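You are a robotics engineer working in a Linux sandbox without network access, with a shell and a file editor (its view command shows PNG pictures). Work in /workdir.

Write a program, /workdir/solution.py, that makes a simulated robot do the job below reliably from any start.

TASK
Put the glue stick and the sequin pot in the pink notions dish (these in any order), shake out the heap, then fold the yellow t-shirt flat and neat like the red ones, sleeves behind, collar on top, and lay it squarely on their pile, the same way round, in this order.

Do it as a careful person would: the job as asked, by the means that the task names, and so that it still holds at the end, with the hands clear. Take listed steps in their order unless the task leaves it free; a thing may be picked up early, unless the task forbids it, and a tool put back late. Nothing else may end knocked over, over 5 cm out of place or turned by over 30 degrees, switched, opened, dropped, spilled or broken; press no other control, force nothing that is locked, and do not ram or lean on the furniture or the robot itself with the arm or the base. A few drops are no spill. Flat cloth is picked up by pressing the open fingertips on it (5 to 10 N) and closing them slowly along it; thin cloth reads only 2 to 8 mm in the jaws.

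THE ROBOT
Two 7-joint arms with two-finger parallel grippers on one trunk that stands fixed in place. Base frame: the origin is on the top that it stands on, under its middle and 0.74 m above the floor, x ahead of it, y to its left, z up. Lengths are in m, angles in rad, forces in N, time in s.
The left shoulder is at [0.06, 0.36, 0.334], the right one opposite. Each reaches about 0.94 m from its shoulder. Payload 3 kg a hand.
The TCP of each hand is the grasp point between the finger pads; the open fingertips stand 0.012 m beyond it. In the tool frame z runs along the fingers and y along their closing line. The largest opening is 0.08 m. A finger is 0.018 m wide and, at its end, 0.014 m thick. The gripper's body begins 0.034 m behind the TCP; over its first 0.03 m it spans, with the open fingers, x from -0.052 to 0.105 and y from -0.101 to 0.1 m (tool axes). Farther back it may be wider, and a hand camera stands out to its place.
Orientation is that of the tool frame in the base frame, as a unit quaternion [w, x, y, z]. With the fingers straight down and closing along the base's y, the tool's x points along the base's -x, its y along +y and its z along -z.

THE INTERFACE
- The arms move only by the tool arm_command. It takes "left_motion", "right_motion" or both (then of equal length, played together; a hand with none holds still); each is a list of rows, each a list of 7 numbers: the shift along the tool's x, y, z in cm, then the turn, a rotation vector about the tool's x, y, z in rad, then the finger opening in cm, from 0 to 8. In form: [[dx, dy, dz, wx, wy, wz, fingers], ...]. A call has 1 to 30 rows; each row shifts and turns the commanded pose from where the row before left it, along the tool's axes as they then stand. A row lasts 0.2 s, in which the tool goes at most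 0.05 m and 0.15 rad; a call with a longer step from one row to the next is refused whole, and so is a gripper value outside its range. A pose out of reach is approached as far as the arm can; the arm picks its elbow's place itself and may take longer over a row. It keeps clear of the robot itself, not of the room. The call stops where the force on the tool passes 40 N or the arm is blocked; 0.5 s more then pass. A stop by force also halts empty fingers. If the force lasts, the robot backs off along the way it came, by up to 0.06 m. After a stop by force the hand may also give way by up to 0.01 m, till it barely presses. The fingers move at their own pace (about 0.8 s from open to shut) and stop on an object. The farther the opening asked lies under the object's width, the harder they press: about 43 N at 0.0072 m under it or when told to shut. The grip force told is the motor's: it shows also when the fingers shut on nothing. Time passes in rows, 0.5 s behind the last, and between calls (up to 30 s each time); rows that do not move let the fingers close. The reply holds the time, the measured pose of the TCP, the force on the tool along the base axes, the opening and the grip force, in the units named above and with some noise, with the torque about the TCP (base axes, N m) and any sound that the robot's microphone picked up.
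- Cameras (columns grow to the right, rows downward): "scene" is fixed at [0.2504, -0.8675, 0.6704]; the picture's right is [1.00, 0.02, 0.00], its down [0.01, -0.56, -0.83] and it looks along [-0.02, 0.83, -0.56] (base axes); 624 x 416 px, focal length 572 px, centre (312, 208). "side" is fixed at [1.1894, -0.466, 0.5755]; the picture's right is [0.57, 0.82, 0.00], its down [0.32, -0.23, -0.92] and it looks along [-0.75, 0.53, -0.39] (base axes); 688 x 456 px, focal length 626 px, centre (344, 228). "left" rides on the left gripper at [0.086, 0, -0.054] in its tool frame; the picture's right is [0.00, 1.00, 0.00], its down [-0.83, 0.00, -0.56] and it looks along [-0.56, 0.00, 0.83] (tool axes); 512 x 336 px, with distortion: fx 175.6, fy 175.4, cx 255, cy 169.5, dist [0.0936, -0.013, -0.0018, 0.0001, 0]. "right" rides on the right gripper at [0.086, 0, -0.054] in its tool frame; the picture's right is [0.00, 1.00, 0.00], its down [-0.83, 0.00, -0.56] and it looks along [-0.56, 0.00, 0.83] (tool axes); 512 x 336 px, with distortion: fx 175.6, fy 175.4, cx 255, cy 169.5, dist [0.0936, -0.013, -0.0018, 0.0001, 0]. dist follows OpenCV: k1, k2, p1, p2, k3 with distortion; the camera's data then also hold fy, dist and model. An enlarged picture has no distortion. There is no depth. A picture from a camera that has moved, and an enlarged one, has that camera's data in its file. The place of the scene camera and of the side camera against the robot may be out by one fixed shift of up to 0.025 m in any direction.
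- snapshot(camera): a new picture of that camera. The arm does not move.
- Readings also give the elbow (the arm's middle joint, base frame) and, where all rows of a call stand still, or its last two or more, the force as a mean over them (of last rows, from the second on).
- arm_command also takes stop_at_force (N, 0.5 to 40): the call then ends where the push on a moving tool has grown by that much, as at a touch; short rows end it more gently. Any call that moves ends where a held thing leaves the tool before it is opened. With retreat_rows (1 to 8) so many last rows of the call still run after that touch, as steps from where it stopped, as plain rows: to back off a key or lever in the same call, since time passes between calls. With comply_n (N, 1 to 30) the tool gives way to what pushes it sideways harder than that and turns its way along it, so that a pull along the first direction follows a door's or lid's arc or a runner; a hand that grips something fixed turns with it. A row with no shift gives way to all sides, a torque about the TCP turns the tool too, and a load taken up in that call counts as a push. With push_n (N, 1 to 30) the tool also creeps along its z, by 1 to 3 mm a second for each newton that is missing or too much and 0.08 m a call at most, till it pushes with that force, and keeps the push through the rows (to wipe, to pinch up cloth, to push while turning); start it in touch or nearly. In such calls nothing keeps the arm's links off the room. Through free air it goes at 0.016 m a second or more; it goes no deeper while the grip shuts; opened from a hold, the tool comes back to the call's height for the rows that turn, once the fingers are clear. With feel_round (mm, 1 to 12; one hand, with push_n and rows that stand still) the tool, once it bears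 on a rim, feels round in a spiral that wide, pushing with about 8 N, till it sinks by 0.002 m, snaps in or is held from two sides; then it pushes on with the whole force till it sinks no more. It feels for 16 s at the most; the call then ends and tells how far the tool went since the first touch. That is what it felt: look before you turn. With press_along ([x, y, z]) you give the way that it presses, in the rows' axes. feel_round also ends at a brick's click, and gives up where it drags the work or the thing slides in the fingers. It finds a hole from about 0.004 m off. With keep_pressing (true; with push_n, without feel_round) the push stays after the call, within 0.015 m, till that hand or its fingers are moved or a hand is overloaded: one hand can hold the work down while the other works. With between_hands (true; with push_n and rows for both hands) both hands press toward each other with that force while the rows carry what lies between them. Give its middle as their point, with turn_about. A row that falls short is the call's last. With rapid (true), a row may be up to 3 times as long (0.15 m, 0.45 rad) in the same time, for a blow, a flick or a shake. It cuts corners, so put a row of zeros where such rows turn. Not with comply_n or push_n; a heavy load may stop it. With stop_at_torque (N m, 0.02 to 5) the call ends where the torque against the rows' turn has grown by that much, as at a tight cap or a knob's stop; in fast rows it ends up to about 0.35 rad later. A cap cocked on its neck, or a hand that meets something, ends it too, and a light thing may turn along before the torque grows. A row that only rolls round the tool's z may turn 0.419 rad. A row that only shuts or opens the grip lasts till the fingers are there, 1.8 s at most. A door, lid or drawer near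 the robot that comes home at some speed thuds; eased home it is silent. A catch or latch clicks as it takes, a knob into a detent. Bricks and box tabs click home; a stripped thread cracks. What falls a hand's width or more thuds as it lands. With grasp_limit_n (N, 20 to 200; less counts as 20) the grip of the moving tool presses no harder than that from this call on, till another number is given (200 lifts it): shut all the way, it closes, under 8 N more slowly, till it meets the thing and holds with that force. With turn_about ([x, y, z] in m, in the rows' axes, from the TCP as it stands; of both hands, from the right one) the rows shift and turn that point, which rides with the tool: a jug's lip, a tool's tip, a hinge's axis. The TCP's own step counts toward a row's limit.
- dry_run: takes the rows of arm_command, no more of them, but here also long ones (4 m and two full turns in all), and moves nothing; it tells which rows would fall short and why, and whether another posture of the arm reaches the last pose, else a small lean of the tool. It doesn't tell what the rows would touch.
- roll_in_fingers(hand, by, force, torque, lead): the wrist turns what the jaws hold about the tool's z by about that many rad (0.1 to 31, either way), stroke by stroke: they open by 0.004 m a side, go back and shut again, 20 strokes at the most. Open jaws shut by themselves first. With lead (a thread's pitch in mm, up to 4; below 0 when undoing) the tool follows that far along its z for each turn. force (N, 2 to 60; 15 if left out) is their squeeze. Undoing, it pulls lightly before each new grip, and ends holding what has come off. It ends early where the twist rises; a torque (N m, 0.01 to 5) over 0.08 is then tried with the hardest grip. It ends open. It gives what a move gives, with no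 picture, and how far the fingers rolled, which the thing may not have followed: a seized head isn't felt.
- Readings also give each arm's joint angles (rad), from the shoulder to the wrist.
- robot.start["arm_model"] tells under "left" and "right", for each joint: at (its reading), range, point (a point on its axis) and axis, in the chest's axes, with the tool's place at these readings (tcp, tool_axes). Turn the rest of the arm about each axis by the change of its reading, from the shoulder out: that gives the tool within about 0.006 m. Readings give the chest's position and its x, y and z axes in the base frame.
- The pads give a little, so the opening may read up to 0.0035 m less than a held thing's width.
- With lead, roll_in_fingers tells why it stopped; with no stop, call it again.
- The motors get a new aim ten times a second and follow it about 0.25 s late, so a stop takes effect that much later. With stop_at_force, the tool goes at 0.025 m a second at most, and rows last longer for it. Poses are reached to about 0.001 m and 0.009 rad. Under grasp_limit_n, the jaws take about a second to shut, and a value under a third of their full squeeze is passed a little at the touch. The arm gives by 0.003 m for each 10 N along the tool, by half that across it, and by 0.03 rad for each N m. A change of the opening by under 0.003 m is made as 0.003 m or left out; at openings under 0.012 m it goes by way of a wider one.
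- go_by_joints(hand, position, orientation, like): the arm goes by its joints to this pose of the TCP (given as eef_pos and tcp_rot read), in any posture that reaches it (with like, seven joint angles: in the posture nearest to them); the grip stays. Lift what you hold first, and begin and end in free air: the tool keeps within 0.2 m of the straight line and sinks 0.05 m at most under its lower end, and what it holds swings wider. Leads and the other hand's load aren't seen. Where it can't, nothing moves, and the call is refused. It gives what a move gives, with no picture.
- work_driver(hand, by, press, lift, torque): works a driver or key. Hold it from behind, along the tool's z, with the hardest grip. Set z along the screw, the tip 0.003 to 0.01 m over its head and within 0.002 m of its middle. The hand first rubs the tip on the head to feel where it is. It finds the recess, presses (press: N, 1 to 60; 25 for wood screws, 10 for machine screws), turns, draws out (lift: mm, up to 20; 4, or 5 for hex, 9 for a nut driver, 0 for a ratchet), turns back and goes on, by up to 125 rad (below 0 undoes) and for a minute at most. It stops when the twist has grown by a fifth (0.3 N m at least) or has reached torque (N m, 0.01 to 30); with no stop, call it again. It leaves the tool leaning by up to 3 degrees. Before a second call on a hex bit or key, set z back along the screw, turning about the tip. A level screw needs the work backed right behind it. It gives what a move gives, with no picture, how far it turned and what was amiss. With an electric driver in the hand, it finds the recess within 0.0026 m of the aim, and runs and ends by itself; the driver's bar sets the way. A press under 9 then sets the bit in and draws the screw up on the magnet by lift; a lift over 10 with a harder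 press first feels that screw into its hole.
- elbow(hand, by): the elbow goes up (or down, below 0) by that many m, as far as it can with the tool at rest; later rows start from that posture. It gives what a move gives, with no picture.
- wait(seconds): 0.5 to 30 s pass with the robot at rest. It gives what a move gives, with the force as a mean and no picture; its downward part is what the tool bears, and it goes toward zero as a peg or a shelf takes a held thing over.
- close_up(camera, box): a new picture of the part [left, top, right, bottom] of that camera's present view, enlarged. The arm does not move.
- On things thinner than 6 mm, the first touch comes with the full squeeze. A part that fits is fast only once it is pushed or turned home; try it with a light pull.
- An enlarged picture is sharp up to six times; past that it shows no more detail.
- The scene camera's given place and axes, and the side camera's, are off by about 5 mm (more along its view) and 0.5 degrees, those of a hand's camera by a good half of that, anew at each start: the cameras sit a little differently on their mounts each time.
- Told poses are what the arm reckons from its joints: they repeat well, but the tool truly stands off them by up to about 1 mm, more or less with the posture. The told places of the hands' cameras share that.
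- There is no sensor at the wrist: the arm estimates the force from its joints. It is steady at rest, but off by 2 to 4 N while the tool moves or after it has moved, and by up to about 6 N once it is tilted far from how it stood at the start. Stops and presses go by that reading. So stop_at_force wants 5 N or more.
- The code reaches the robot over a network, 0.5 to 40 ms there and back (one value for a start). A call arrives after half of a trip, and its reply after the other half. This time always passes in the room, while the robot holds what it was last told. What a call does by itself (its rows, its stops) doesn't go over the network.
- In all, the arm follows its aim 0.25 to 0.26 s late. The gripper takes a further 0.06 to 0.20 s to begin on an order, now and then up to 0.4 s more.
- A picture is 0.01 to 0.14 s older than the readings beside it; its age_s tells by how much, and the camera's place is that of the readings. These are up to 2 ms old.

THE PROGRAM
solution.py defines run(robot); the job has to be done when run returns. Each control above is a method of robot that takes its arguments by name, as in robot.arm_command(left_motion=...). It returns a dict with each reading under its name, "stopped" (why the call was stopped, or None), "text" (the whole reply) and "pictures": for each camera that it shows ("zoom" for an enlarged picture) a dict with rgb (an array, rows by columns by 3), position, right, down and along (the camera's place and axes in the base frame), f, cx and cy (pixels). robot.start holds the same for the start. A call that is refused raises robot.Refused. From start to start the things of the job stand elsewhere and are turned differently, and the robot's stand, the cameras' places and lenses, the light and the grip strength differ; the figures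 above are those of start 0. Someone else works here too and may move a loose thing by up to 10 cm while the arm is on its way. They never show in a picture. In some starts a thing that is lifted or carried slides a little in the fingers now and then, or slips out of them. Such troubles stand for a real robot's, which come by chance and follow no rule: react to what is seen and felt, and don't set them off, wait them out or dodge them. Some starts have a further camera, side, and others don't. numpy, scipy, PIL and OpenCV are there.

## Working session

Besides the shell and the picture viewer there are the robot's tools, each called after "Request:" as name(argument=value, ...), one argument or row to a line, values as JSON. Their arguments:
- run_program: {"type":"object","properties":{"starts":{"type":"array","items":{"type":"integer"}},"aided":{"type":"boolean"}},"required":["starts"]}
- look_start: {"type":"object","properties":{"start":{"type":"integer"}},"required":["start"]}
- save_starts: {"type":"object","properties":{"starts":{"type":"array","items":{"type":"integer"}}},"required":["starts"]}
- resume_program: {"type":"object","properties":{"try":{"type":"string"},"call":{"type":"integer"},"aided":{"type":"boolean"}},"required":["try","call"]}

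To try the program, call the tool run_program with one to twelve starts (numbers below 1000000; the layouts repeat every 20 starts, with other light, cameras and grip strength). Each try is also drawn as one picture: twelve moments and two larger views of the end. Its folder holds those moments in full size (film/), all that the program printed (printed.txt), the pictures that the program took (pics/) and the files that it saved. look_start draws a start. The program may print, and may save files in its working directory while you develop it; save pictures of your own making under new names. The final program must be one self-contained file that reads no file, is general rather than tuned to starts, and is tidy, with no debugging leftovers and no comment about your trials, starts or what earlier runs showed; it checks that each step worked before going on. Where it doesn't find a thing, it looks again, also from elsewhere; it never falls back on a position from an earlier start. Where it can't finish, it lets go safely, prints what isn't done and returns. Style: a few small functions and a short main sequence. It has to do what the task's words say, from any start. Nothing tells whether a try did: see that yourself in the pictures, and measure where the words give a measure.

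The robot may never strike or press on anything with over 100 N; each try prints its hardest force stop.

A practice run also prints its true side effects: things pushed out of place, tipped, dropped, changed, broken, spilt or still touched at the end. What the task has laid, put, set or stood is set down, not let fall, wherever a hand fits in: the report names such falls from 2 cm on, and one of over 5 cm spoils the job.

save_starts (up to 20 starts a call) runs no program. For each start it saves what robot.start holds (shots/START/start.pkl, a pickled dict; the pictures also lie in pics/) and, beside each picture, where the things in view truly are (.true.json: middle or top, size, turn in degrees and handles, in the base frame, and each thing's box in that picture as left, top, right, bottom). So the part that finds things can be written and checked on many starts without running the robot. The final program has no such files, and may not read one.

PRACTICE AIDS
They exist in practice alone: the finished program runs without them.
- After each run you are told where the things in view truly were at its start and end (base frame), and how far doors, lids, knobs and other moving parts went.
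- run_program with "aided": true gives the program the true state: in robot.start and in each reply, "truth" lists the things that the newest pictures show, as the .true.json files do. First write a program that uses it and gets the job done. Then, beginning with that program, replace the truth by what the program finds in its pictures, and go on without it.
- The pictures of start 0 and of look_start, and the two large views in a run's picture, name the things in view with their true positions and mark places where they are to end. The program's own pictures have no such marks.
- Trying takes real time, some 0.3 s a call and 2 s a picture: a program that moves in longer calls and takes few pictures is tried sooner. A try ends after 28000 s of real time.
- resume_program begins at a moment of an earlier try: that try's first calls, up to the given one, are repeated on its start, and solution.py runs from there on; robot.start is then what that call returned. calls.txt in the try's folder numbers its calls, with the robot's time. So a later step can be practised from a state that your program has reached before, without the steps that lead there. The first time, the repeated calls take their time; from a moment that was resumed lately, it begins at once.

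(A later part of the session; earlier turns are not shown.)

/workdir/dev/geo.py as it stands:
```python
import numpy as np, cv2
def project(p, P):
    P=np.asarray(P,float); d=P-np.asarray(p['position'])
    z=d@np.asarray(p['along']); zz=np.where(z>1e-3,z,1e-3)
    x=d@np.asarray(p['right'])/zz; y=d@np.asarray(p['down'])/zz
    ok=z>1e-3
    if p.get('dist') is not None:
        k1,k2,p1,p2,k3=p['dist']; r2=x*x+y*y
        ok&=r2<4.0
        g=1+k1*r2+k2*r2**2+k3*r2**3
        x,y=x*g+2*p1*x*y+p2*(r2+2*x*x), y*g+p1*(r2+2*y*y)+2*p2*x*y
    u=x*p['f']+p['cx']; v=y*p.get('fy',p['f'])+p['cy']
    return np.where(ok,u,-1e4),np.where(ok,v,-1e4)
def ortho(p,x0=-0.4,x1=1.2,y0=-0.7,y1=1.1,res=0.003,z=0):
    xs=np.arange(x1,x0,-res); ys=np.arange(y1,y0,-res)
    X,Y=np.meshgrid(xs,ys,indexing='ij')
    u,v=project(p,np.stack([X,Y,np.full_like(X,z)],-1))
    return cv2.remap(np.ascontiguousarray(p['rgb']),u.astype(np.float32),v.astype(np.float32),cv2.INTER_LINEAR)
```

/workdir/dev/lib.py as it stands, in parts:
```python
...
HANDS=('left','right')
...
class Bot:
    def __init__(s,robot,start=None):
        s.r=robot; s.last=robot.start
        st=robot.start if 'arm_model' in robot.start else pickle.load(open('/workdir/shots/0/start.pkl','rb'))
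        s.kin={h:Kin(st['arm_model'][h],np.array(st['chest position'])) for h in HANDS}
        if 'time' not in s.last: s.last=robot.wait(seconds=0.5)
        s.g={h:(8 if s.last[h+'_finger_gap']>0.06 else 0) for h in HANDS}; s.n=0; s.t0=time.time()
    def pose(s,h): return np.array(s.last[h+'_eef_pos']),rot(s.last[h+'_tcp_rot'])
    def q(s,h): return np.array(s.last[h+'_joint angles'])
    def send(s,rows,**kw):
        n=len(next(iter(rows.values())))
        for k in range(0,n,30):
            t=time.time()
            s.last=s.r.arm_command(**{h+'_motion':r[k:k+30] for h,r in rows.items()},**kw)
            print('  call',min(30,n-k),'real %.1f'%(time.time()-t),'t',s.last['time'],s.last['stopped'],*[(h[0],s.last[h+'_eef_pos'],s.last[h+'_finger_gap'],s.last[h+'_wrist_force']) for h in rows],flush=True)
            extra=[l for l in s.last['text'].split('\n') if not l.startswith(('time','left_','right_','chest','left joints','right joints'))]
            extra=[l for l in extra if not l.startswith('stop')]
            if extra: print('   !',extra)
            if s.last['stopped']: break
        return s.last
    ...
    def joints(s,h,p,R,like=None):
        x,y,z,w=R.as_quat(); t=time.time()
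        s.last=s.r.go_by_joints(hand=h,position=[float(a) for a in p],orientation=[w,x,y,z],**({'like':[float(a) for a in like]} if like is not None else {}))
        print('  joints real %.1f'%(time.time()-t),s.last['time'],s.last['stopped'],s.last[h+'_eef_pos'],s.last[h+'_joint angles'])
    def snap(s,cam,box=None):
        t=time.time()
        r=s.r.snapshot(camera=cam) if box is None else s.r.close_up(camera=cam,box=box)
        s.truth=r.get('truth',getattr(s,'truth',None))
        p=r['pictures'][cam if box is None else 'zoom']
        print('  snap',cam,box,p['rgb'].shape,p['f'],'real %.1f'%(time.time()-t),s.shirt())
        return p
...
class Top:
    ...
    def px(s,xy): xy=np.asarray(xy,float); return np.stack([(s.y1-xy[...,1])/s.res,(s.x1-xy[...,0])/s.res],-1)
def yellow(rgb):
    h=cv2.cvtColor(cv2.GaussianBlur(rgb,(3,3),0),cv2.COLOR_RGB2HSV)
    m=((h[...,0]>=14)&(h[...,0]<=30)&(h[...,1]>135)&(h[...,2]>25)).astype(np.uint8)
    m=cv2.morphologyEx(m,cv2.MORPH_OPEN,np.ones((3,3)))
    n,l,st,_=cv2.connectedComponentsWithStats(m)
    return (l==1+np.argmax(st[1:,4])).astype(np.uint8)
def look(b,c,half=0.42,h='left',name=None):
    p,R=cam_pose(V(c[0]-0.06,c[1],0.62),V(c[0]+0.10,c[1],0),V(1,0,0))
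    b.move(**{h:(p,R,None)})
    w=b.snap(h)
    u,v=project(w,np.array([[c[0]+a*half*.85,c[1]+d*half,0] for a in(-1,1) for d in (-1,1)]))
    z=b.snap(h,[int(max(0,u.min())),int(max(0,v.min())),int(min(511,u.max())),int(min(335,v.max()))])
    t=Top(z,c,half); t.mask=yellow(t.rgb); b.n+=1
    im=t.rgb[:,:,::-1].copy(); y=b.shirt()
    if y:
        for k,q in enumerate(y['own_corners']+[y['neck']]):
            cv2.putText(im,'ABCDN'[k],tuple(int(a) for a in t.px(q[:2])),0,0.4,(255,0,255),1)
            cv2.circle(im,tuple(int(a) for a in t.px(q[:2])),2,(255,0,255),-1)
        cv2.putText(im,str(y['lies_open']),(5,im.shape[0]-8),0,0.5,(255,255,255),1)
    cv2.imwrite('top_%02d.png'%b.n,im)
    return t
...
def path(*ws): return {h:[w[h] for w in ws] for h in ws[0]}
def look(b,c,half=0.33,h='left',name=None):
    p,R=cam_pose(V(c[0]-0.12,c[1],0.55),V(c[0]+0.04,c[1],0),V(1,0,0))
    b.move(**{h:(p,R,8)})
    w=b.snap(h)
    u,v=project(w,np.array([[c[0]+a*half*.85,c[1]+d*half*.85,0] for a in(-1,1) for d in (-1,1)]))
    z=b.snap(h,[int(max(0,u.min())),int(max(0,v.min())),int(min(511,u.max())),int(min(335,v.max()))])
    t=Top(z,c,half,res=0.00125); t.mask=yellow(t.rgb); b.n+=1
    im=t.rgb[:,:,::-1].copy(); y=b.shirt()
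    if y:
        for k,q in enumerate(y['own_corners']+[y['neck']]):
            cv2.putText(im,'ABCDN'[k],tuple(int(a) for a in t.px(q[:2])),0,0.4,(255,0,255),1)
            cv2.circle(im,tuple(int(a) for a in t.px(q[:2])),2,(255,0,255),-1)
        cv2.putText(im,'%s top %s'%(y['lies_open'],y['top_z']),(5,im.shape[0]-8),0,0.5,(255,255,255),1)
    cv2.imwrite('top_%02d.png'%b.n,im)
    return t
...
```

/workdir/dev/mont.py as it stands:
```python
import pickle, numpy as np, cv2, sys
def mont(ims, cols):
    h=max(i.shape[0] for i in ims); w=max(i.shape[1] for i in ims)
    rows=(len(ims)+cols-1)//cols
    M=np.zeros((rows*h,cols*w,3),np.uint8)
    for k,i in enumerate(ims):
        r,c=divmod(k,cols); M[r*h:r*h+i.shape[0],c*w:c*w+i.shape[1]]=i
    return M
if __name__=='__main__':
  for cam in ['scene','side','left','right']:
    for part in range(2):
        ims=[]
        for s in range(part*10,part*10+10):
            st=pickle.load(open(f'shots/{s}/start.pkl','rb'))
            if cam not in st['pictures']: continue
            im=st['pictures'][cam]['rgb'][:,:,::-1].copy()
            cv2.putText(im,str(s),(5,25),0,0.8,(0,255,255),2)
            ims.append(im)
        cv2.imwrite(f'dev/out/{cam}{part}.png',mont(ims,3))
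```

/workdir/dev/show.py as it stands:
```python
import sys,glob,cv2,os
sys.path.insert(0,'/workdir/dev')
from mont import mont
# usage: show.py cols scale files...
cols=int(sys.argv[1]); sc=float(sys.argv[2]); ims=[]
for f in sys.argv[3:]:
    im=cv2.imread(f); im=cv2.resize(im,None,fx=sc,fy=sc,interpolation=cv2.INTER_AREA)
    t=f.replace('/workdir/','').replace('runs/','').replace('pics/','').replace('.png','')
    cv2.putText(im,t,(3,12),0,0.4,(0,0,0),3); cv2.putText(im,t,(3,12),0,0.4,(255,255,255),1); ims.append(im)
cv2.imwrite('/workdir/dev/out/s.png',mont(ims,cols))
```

```bash
cd /workdir; cat > dev/core.py <<'E'
import numpy as np
import cv2
from scipy.spatial.transform import Rotation as Rot

LEFT, RIGHT = HANDS = ("left", "right")
SHOULDER = {LEFT: np.array([0.06, 0.36]), RIGHT: np.array([0.06, -0.36])}
SHOULDER_Z = 0.334
DOWN = Rot.from_quat([0, 1, 0, 0])
TOUCH_Z = 0.0135


def vec(*a):
    return np.hstack(a).astype(float)


def unit(v):
    return np.asarray(v, float) / max(np.linalg.norm(v), 1e-9)


def dist(a, b):
    return float(np.linalg.norm(np.subtract(a, b)))


def normal(d):
    return vec(-d[1], d[0])


def angle(d):
    return float(np.arctan2(d[1], d[0]))


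def heading(a):
    return vec(np.cos(a), np.sin(a))


def near_angle(a, to, period=2 * np.pi):
    return to + (a - to + period / 2) % period - period / 2


LEANS = np.array(sorted(np.arange(-0.8, 1.3, 0.005), key=abs))


def lean_needed(hand, p):
    """The least outward lean of the fingers that keeps the wrist well within the arm's range, or None."""
    r = dist(p[:2], SHOULDER[hand])
    out = r - 0.2104 * np.sin(LEANS) - 0.088 * np.cos(LEANS)
    up = p[2] + 0.2104 * np.cos(LEANS) - 0.088 * np.sin(LEANS) - SHOULDER_Z
    span = np.hypot(out, up)
    fits = (span > 0.245) & (span < 0.695) & (out > 0.1)
    return float(LEANS[np.argmax(fits)]) if fits.any() else None


def tilt_at(hand, p):
    lean = lean_needed(hand, p)
    if lean is None:
        lean = 1.17 + (p[2] - SHOULDER_Z) if dist(p[:2], SHOULDER[hand]) > 0.4 else -0.8
    return unit(p[:2] - SHOULDER[hand]) * lean


def tool_rotation(yaw, tilt):
    return Rot.from_rotvec([tilt[1], -tilt[0], 0]) * Rot.from_euler("z", yaw) * DOWN


def azimuth(hand, p):
    return angle(p[:2] - SHOULDER[hand])


class Arms:
    def __init__(self, robot):
        self.robot, self.now = robot, robot.start
        self.opening = {h: 8.0 for h in HANDS}

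    def place(self, hand):
        return np.array(self.now[hand + "_eef_pos"])

    def rotation(self, hand):
        return Rot.from_quat(np.roll(self.now[hand + "_tcp_rot"], -1))

    def gap(self, hand):
        return self.now[hand + "_finger_gap"]

    def force(self, hand):
        return np.array(self.now[hand + "_wrist_force"])

    def yaw_and_tilt(self, hand):
        z = self.rotation(hand).apply([0, 0, 1])
        tilt = unit(z[:2]) * np.arccos(np.clip(-z[2], -1, 1))
        yaw = (tool_rotation(0, tilt).inv() * self.rotation(hand)).as_rotvec()[2] * -1
        middle = azimuth(hand, self.place(hand)) + (-0.8 if hand == LEFT else 0.8)
        return near_angle(yaw, middle), tilt

    def yaw(self, hand):
        return self.yaw_and_tilt(hand)[0]

    def send(self, rows, **options):
        for k in range(0, len(next(iter(rows.values()))), 30):
            self.now = self.robot.arm_command(**{h + "_motion": r[k:k + 30] for h, r in rows.items()}, **options)
            if self.now["stopped"]:
                return False
        return True

    def move(self, ways, step=0.048, hold=0, **options):
        """ways: for each hand a list of (place, yaw, opening, tilt); what is left out or None stays or is chosen."""
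        state, rows = {}, {h: [] for h in ways}
        for h in ways:
            yaw, tilt = self.yaw_and_tilt(h)
            state[h] = vec(self.place(h), yaw, tilt - tilt_at(h, self.place(h)))
        for k in range(max(map(len, ways.values()))):
            goal = {}
            for h, way in ways.items():
                goal[h] = state[h]
                if k < len(way):
                    p, yaw, opening, tilt = (*way[k], None, None, None)[:4]
                    p = state[h][:3] if p is None else p
                    goal[h] = vec(p, state[h][3] if yaw is None else yaw,
                                  (0, 0) if tilt is None else tilt - tilt_at(h, p))
                    self.opening[h] = self.opening[h] if opening is None else float(opening)
            for h, shifts in leg_rows(state, goal, step, 0.43 if options.get("rapid") else 0.145).items():
                rows[h] += [s + [self.opening[h]] for s in shifts]
            state = goal
        for h in ways:
            rows[h] += [[0] * 6 + [self.opening[h]]] * hold
        return self.send(rows, **options)

    def grip(self, openings, **options):
        self.opening.update(openings)
        return self.send({h: [[0] * 6 + [float(o)]] for h, o in openings.items()}, **options)


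def leg_rows(start, goal, step, turn):
    """Rows of one straight leg for each hand, none longer than step or turning farther than turn."""
    share = np.linspace(0, 1, 25)
    poses, cost = {}, np.full(24, 1e-6)

    def sample(h, at):
        s = start[h] + np.outer(at, goal[h] - start[h])
        return s[:, :3], Rot.concatenate([tool_rotation(x[3], tilt_at(h, x[:3]) + x[4:]) for x in s])

    for h in start:
        p, r = sample(h, share)
        cost = np.maximum.reduce([cost, np.linalg.norm(np.diff(p, axis=0), axis=1) / step,
                                  (r[:-1].inv() * r[1:]).magnitude() / turn])
    total = np.r_[0, np.cumsum(cost)]
    for n in range(int(np.ceil(total[-1] - 1e-3)) or 1, 400):
        rows = {}
        for h in start:
            p, r = sample(h, np.interp(np.linspace(0, total[-1], n + 1), total, share))
            rows[h] = np.c_[100 * r[:-1].inv().apply(np.diff(p, axis=0)), (r[:-1].inv() * r[1:]).as_rotvec()]
        if all(np.linalg.norm(r[:, 3:], axis=1).max() < turn * 1.03 and
               np.linalg.norm(r[:, :3], axis=1).max() < step * 103 for r in rows.values()):
            break
    return {h: r.tolist() for h, r in rows.items()}
E
cat > dev/dbg.py <<'E'
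import time,sys,pickle
import numpy as np, cv2
from core import *
from lib import Top, yellow
from geo import project
class Spy:
    "logs the calls"
    def __init__(s,r):
        s.r=r; s.start=r.start; s.Refused=r.Refused; s.truth=r.start.get('truth'); s.n=0
        sys.stdout=open('log.txt','w',buffering=1)
        if 'time' not in s.start: s.start=dict(r.wait(seconds=0.5))
    def __getattr__(s,name):
        def f(**kw):
            t=time.time(); r=getattr(s.r,name)(**kw); s.n+=1
            if r.get('truth') and 'pictures' in r and r['pictures']: s.truth=r['truth']
            if name in('arm_command','go_by_joints'):
                hs=[h for h in HANDS if h+'_motion' in kw or kw.get('hand')==h]
                print(' #%d n%d r%.0f t%.1f'%(s.n,len(kw.get(hs[0]+'_motion',[])),time.time()-t,r['time']),*['%s %s g%.1f F%s q%s'%(h[0],np.round(r[h+'_eef_pos'],3).tolist(),r[h+'_finger_gap']*1000,r[h+'_wrist_force'],np.round(r[h+'_joint angles'],1).tolist()) for h in hs])
                for l in r['text'].split('\n'):
                    if not l.startswith(('time','left_','right_','chest','left joints','right joints','stops so')): print('   !',l[:200])
            return r
        return f
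    def shirt(s):
        y=[t for t in (s.truth or []) if t['name'].startswith('yellow')]
        return y[0] if y else None
    def keys(s):
        y=s.shirt(); A,B,C,D=np.array(y['own_corners'])[:,:2]; N=np.array(y['neck'][:2])
        ax=unit((A+B)/2-N); return A,B,C,D,N,ax,normal(ax)
cnt=[0]
def look(a,c,half=0.33,h=LEFT):
    az=azimuth(h,c); d=heading(az); p=vec(c-0.035*d,0.47)
    a.move({h:[(vec(a.place(h)[:2],max(a.place(h)[2],0.15)),),(p,az,8,-0.3*d)]})
    r=a.robot; w=r.snapshot(camera=h)['pictures'][h]
    u,v=project(w,np.array([[*(c+heading(t)*half),0] for t in np.arange(0,6.3,0.3)]))
    z=r.close_up(camera=h,box=[int(max(0,u.min())),int(max(0,v.min())),int(min(511,u.max())),int(min(335,v.max()))])['pictures']['zoom']
    t=Top(z,c,half,res=0.00125); t.mask=yellow(t.rgb); cnt[0]+=1
    im=t.rgb[:,:,::-1].copy(); y=r.shirt()
    if y:
        for k,q in enumerate(y['own_corners']+[y['neck']]):
            cv2.putText(im,'ABCDN'[k],tuple(int(x) for x in t.px(q[:2])),0,0.4,(255,0,255),1)
            cv2.circle(im,tuple(int(x) for x in t.px(q[:2])),2,(255,0,255),-1)
        cv2.putText(im,'%s top %s'%(y['lies_open'],y['top_z']),(5,im.shape[0]-8),0,0.5,(255,255,255),1)
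        print('look',cnt[0],y['own_corners'],y['neck'],y['lies_open'],y['top_z'])
    cv2.imwrite('top_%02d.png'%cnt[0],im)
    return t
def pinch(a,spots,opening=3.0,force=7,z=TOUCH_Z):
    a.move({h:[(vec(xy,0.12),yaw,opening),(vec(xy,0.03),),(vec(xy,z),)] for h,(xy,yaw) in spots.items()})
    rows={}
    for h in spots:
        dz=float(np.clip((force-a.force(h)[2])*0.03,-0.4,0.2))
        rows[h]=[[0,0,dz,0,0,0,opening],[0]*6+[0]]; a.opening[h]=0
    a.send(rows)
def letgo(a,hs,g=2.5):
    a.grip({h:g for h in hs})
    a.move({h:[(a.place(h)+vec(0,0,0.09),)] for h in hs})
def yaw_for(h,xy,d,pref=0.0): return near_angle(angle(d)-np.pi/2,azimuth(h,xy)+pref,np.pi)
def arc(p,q,hgt,n=6,zend=0.025):
    return [(vec(p+(q-p)*(1-np.cos(t))/2,0.014+(zend-0.014)*t/np.pi+hgt*np.sin(t)),) for t in np.linspace(0,np.pi,n+1)[1:]]
def pair(x,z,sp,ym): return {LEFT:(vec(x,ym+sp/2,z),-np.pi/2),RIGHT:(vec(x,ym-sp/2,z),np.pi/2)}
def ways(*ws): return {h:[w[h] for w in ws] for h in ws[0]}
def park(a): a.move({RIGHT:[(vec(0.35,-0.25,0.3),),(vec(0.42,-0.4,0.35),0.3)]})
E
cat > solution.py <<'E'
import sys; sys.path.insert(0,'/workdir/dev')
from dbg import *
def run(robot):
    r=Spy(robot); a=Arms(r); r.snapshot(camera='left'); W=vec(0.58,0.27); L=LEFT
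    A,B,C,D,N,ax,la=r.keys()
    gL=A-ax*0.008-la*0.015; gR=B-ax*0.008+la*0.015; sp=dist(gL,gR)
    pinch(a,{LEFT:(gL,-np.pi/2),RIGHT:(gR,np.pi/2)})
    a.move(ways(pair(0.55,0.35,sp,0.25),pair(0.45,0.5,sp+0.005,0.25)))
    r.snapshot(camera='side')
    a.move(ways(pair(0.36,0.46,sp+0.005,0.25),pair(0.36,0.42,sp+0.005,0.25),pair(0.72,0.05,sp+0.005,0.25),pair(0.77,0.02,sp+0.005,0.25)),step=0.035)
    letgo(a,HANDS); park(a); look(a,W)
    A,B,C,D,N,ax,la=r.keys()
    for s,S,H in ((-1,C,B),(1,D,A)):
        g=S+ax*0.02-la*s*0.025; lat=(g-N)@la*s; q=g-la*s*(2*(lat-0.088)-0.015)
        pinch(a,{L:(g,yaw_for(L,g,la))})
        a.move({L:arc(g,q,0.08)},step=0.035); letgo(a,[L]); look(a,W)
        g=H-ax*0.025-la*s*0.008; lat=(g-N)@la*s; q=g-la*s*(2*(lat-0.088)-0.015)
        pinch(a,{L:(g,yaw_for(L,g,la))})
        a.move({L:arc(g,q,0.04)},step=0.035); letgo(a,[L]); look(a,W)
E
python3 - <<'E'
import sys; sys.path.insert(0,'/workdir/dev')
from core import *
class R: pass
r=R(); 
for yaw,t in ((0.5,(0,0)),(-2,(0.2,0.3)),(1.5,(-.3,.1))):
    q=np.roll(tool_rotation(yaw,t).as_quat(),1); r.start={'left_eef_pos':[.5,.3,.2],'left_tcp_rot':q}
    print(Arms(r).yaw_and_tilt('left'),tool_rotation(yaw,t).apply([0,0,1]))
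E
```

```text
(np.float64(0.5), array([0., 0.])) [ 0.  0. -1.]
(np.float64(-2.0), array([0.2, 0.3])) [ 0.19569475  0.29354212 -0.93570112]
(np.float64(1.5), array([-0.3,  0.1])) [-0.29502494  0.09834165 -0.95041528]
```

Request:
resume_program(
  try="runs/006_start2",
  call=50,
  aided=true,
)

```text
start 2: the program ran to its end; ended at 168 s after 44 calls; force stops 0; side effects: none; picture: runs/009_start2/film.png
truly, at the start (base frame, m): glue stick middle [0.525, 0.009, 0.036], turned 42.0 degrees; pink notions dish top [0.216, -0.185, 0.004], turned 39.0 degrees; sequin pot middle [0.822, 0.307, 0.015], turned 50.0 degrees; yellow t-shirt middle [0.659, 0.16, 0.032], its own corners (two of the hem, then the upper outer ends) [[0.6, 0.212, 0.001], [0.658, 0.168, 0.001], [0.625, 0.056, 0.001], [0.675, 0.253, 0.001]], the middle of its top edge [0.703, 0.085, 0.005], 21% lying open
truly, at the end (base frame, m): glue stick middle [0.204, -0.15, 0.04], turned -98.0 degrees; pink notions dish top [0.218, -0.187, 0.004], turned 39.0 degrees; sequin pot middle [0.248, -0.204, 0.019], turned -91.0 degrees; yellow t-shirt middle [0.567, 0.255, 0.012], its own corners (two of the hem, then the upper outer ends) [[0.802, 0.334, 0.004], [0.526, 0.429, 0.002], [0.432, 0.374, 0.001], [0.614, 0.123, 0.012]], the middle of its top edge [0.458, 0.204, 0.021], 59% lying open
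truly, parts that move: quilting frame front left post lock turns from 0 (shut) to 80 (open) degrees: -0 at the start, -0 to -0 on the way, -0 at the end; quilting frame back left post lock turns from 0 (shut) to 80 (open) degrees: -0 at the start, -0 to -0 on the way, -0 at the end
```

```bash
cd /workdir; d=$(ls -d runs/009*); echo $d; cut -c1-200 $d/log.txt | head -24;  python3 dev/show.py 3 1 $d/top_0*.png $d/pics/*side.png
```

```text
runs/009_start2
 #2 n17 r6 t98.2 l [0.764, 0.412, 0.015] g29.6 F[-0.5, 2.4, 3.7] q[-0.2, 1.0, 0.2, 1.5, -0.3, 0.7, -1.5] r [0.735, 0.118, 0.022] g29.2 F[-2.6, -0.2, 12.4] q[0.5, 1.3, 0.2, 1.0, -0.3, 0.6, -0.8]
 #3 n2 r8 t99.7 l [0.765, 0.412, 0.015] g2.8 F[-2.0, 0.2, 5.3] q[-0.2, 1.0, 0.2, 1.5, -0.3, 0.7, -1.5] r [0.733, 0.117, 0.018] g0.0 F[-2.8, 0.6, 5.2] q[0.5, 1.3, 0.2, 1.0, -0.3, 0.6, -0.8]
 #4 n13 r16 t103.0 l [0.45, 0.401, 0.497] g2.4 F[0.2, 0.2, -1.0] q[-0.4, -0.5, 0.2, 2.2, 0.1, 1.5, -1.8] r [0.45, 0.102, 0.496] g0.0 F[-1.1, 0.4, 2.4] q[0.5, 0.2, 0.4, 1.5, -0.1, 1.5, -0.7]
 #6 n23 r28 t108.2 l [0.769, 0.399, 0.02] g2.8 F[-1.6, 0.8, 0.3] q[-0.2, 0.9, 0.2, 1.5, -0.3, 0.8, -1.5] r [0.77, 0.099, 0.021] g0.0 F[-1.9, 1.8, 2.5] q[0.4, 1.3, 0.2, 1.0, -0.3, 0.5, -0.8]
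 #7 n1 r8 t109.3 l [0.769, 0.399, 0.02] g24.8 F[-0.6, 0.9, -0.7] q[-0.2, 1.0, 0.2, 1.5, -0.3, 0.8, -1.5] r [0.772, 0.098, 0.023] g24.0 F[2.2, 1.9, 6.0] q[0.4, 1.3, 0.2, 1.0, -0.3, 0.5, -0.8]
 #8 n2 r6 t110.4 l [0.769, 0.399, 0.11] g24.8 F[1.1, 0.3, 0.1] q[-0.3, 0.8, 0.3, 1.5, -0.2, 0.9, -1.5] r [0.771, 0.099, 0.11] g24.8 F[-1.6, -0.1, -1.2] q[0.4, 1.1, 0.2, 1.0, -0.3, 0.7, -0.9]
 #9 n23 r5 t115.5 r [0.419, -0.398, 0.352] g24.8 F[0.2, 0.3, 0.1] q[-0.3, -0.6, 0.2, 2.6, 0.1, 1.2, -0.5]
 #10 n11 r4 t118.2 l [0.546, 0.274, 0.469] g80.0 F[0.9, 1.1, -1.0] q[-0.1, -0.0, 0.2, 1.7, -0.0, 1.8, 0.0]
look 1 [[0.783, 0.409, 0.006], [0.524, 0.429, 0.002], [0.498, 0.422, 0.002], [0.456, 0.438, 0.001]] [0.385, 0.309, 0.002] 0.35 0.056
 #13 n12 r6 t121.2 l [0.505, 0.452, 0.016] g29.6 F[-0.1, 1.3, 4.9] q[-0.3, 0.4, 0.0, 2.5, -0.1, 0.2, 0.2]
 #14 n2 r15 t123.3 l [0.506, 0.451, 0.015] g4.4 F[0.7, 1.1, 6.6] q[-0.3, 0.4, 0.0, 2.5, -0.1, 0.2, 0.2]
 #15 n16 r23 t127.0 l [0.644, 0.115, 0.023] g4.4 F[-0.1, 0.8, 0.2] q[0.3, 0.7, 0.1, 1.9, -0.1, 0.6, 0.9]
 #16 n1 r6 t128.1 l [0.644, 0.116, 0.023] g25.2 F[-0.2, 0.2, 0.1] q[0.3, 0.7, 0.1, 1.9, -0.1, 0.6, 0.9]
 #17 n2 r4 t129.0 l [0.644, 0.116, 0.112] g25.2 F[0.2, -0.1, 0.0] q[0.3, 0.6, 0.1, 1.9, -0.1, 0.7, 0.8]
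 #18 n9 r4 t131.5 l [0.547, 0.275, 0.471] g80.0 F[0.6, 1.1, -0.8] q[0.1, -0.0, 0.1, 1.7, 0.0, 1.8, 0.0]
look 2 [[0.802, 0.343, 0.004], [0.524, 0.429, 0.002], [0.439, 0.387, 0.001], [0.595, 0.144, 0.014]] [0.442, 0.208, 0.02] 0.57 0.06
 #21 n12 r4 t134.6 l [0.496, 0.426, 0.014] g30.0 F[-0.4, 2.2, 1.2] q[-0.1, 0.4, -0.0, 2.5, 0.0, 0.2, 0.2]
 #22 n2 r4 t135.9 l [0.497, 0.427, 0.012] g0.0 F[1.1, 0.8, 2.3] q[-0.1, 0.4, -0.0, 2.5, 0.0, 0.2, 0.2]
 #23 n12 r8 t139.0 l [0.621, 0.128, 0.024] g0.0 F[0.1, 2.0, 1.9] q[0.4, 0.7, 0.0, 2.0, -0.0, 0.5, 0.8]
 #24 n1 r5 t139.9 l [0.621, 0.128, 0.024] g24.8 F[-0.2, 2.0, 2.5] q[0.4, 0.7, 0.0, 2.0, -0.0, 0.5, 0.8]
 #25 n2 r5 t141.0 l [0.621, 0.128, 0.114] g24.8 F[0.5, 0.2, -1.1] q[0.4, 0.5, 0.0, 2.0, -0.0, 0.7, 0.8]
 #26 n9 r3 t143.3 l [0.544, 0.277, 0.469] g79.6 F[0.4, 1.1, -0.5] q[0.2, -0.0, -0.0, 1.7, 0.0, 1.8, 0.0]
look 3 [[0.802, 0.334, 0.004], [0.526, 0.429, 0.002], [0.432, 0.374, 0.001], [0.614, 0.123, 0.012]] [0.458, 0.204, 0.021] 0.59 0.06
 #29 n11 r2 t146.0 l [0.485, 0.422, 0.014] g29.6 F[-0.2, -0.3, 1.4] q[-0.0, 0.4, -0.1, 2.6, 0.2, 0.2, 0.1]
```

View /workdir/dev/out/s.png

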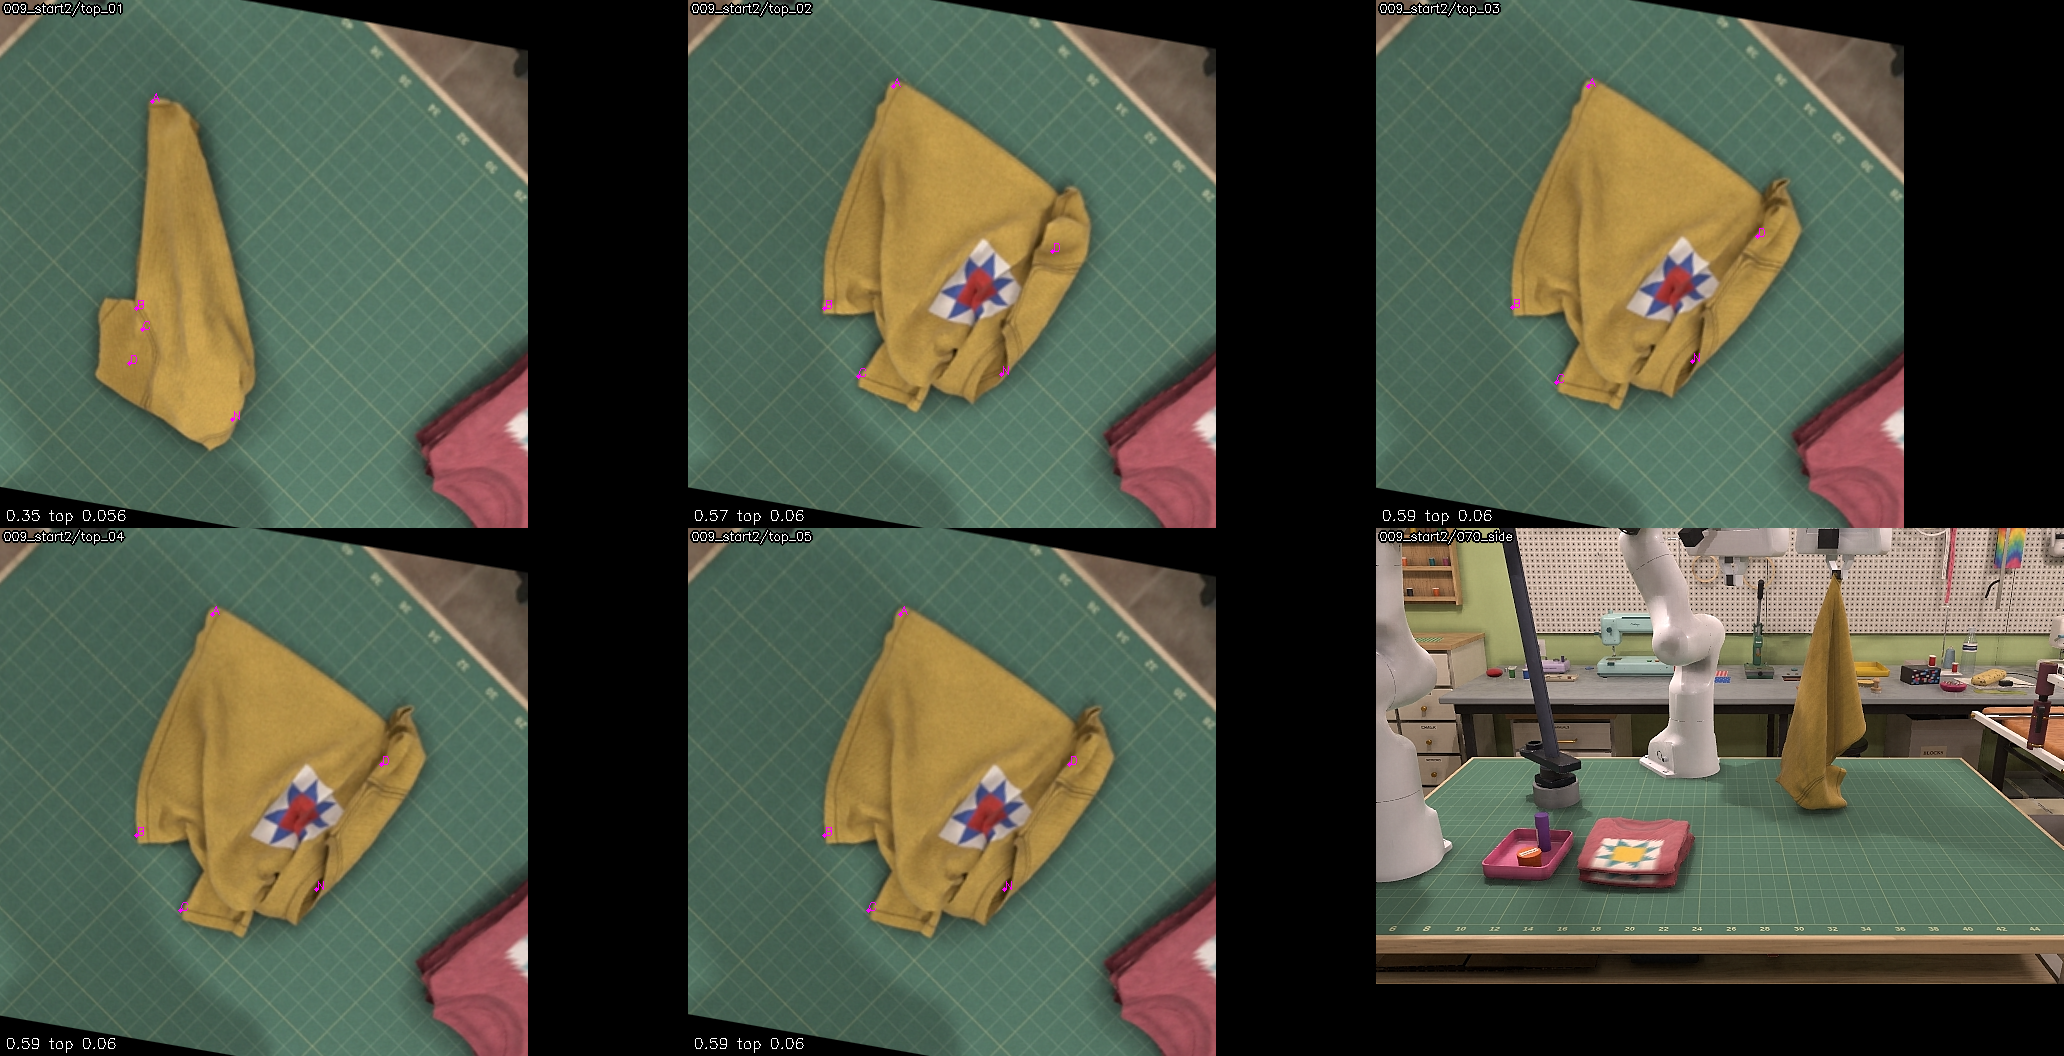

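```bash
cd /workdir; sed -i 's/span < 0.695/span < 0.703/' dev/core.py; python3 - <<'E'
s=open('dev/dbg.py').read()
old=s[s.index('def pinch('):s.index('    rows={}\n    for h in spots')]
new='''def level(h,xy,yaw,z=TOUCH_Z):
    lean=lean_needed(h,vec(xy,z)); az=azimuth(h,xy)
    if lean is None: print('UNREACH',h,xy); lean=0.8
    if abs(lean)<0.02: return yaw,vec(0,0)
    off=near_angle(yaw-az,0,np.pi); keep=np.clip(off,-0.7,0.7)
    return yaw-off+keep,heading(az+keep)*lean/np.cos(keep)
def pinch(a,spots,opening=3.0,force=7,z=TOUCH_Z):
    w={}
    for h,(xy,yaw) in spots.items():
        yaw,t=level(h,xy,yaw); zz=z+0.008*np.sin(np.linalg.norm(t))-0.012*(1-np.cos(np.linalg.norm(t)))
        w[h]=[(vec(xy,0.1),yaw,opening,t),(vec(xy,0.03),None,None,t),(vec(xy,zz),None,None,t)]
    a.move(w)
'''
open('dev/dbg.py','w').write(s.replace(old,new))
E
sed -i 's/    a.move(ways(pair(0.55,0.35,sp,0.25)/    assert min(a.gap(LEFT),a.gap(RIGHT))>0.001\n&/' solution.py
```

```text
(no output)
```

Request:
resume_program(
  try="runs/006_start2",
  call=50,
  aided=true,
)

```text
start 2: the program ran to its end; ended at 175 s after 44 calls; force stops 0; side effects: none; picture: runs/010_start2/film.png
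truly, at the start (base frame, m): glue stick middle [0.525, 0.009, 0.036], turned 42.0 degrees; pink notions dish top [0.216, -0.185, 0.004], turned 39.0 degrees; sequin pot middle [0.822, 0.307, 0.015], turned 50.0 degrees; yellow t-shirt middle [0.659, 0.16, 0.032], its own corners (two of the hem, then the upper outer ends) [[0.6, 0.212, 0.001], [0.658, 0.168, 0.001], [0.625, 0.056, 0.001], [0.675, 0.253, 0.001]], the middle of its top edge [0.703, 0.085, 0.005], 21% lying open
truly, at the end (base frame, m): glue stick middle [0.204, -0.15, 0.04], turned -98.0 degrees; pink notions dish top [0.218, -0.187, 0.004], turned 39.0 degrees; sequin pot middle [0.248, -0.204, 0.019], turned -91.0 degrees; yellow t-shirt middle [0.564, 0.26, 0.008], its own corners (two of the hem, then the upper outer ends) [[0.769, 0.299, 0.019], [0.752, 0.209, 0.011], [0.485, 0.244, 0.017], [0.483, 0.386, 0.005]], the middle of its top edge [0.369, 0.252, 0.003], 57% lying open
truly, parts that move: brown carton right bottom flap turns from 90 (shut) to 0 (open) degrees: -0 at the start, -0 to -0 on the way, -0 at the end; brown carton back bottom flap turns from 90 (shut) to 0 (open) degrees: 0 at the start, 0 to 0 on the way, 0 at the end
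```

```bash
cd /workdir; d=$(ls -d runs/010*); echo $d; cut -c1-200 $d/log.txt | grep -E "look|!|#[23] ";  python3 dev/show.py 3 1 $d/top_0*.png $d/pics/*side.png
```

```text
runs/010_start2
 #2 n17 r4 t98.2 l [0.765, 0.412, 0.015] g29.6 F[0.1, 1.6, 4.2] q[-0.3, 1.0, 0.2, 1.5, -0.3, 0.7, -1.5] r [0.734, 0.118, 0.017] g29.6 F[-1.8, 0.9, 4.1] q[0.5, 1.3, 0.3, 0.9, -0.0, 0.8, -0.8]
 #3 n2 r6 t99.7 l [0.764, 0.411, 0.015] g2.8 F[-2.3, 1.1, 6.0] q[-0.3, 1.0, 0.2, 1.5, -0.3, 0.7, -1.5] r [0.734, 0.119, 0.017] g2.4 F[-1.1, 1.0, 2.5] q[0.5, 1.3, 0.3, 0.9, -0.0, 0.8, -0.8]
look 1 [[0.787, 0.407, 0.002], [0.786, 0.094, 0.002], [0.457, 0.013, 0.002], [0.472, 0.408, 0.001]] [0.368, 0.247, 0.002] 0.97 0.028
look 2 [[0.787, 0.407, 0.002], [0.744, 0.108, 0.002], [0.483, 0.242, 0.017], [0.471, 0.408, 0.001]] [0.368, 0.246, 0.002] 0.77 0.034
look 3 [[0.79, 0.401, 0.002], [0.752, 0.19, 0.011], [0.485, 0.241, 0.017], [0.472, 0.408, 0.001]] [0.368, 0.246, 0.002] 0.76 0.037
look 4 [[0.763, 0.411, 0.002], [0.748, 0.2, 0.011], [0.485, 0.244, 0.017], [0.483, 0.386, 0.006]] [0.369, 0.252, 0.003] 0.63 0.052
look 5 [[0.769, 0.299, 0.019], [0.752, 0.209, 0.011], [0.485, 0.244, 0.017], [0.483, 0.386, 0.005]] [0.369, 0.252, 0.003] 0.57 0.051
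```

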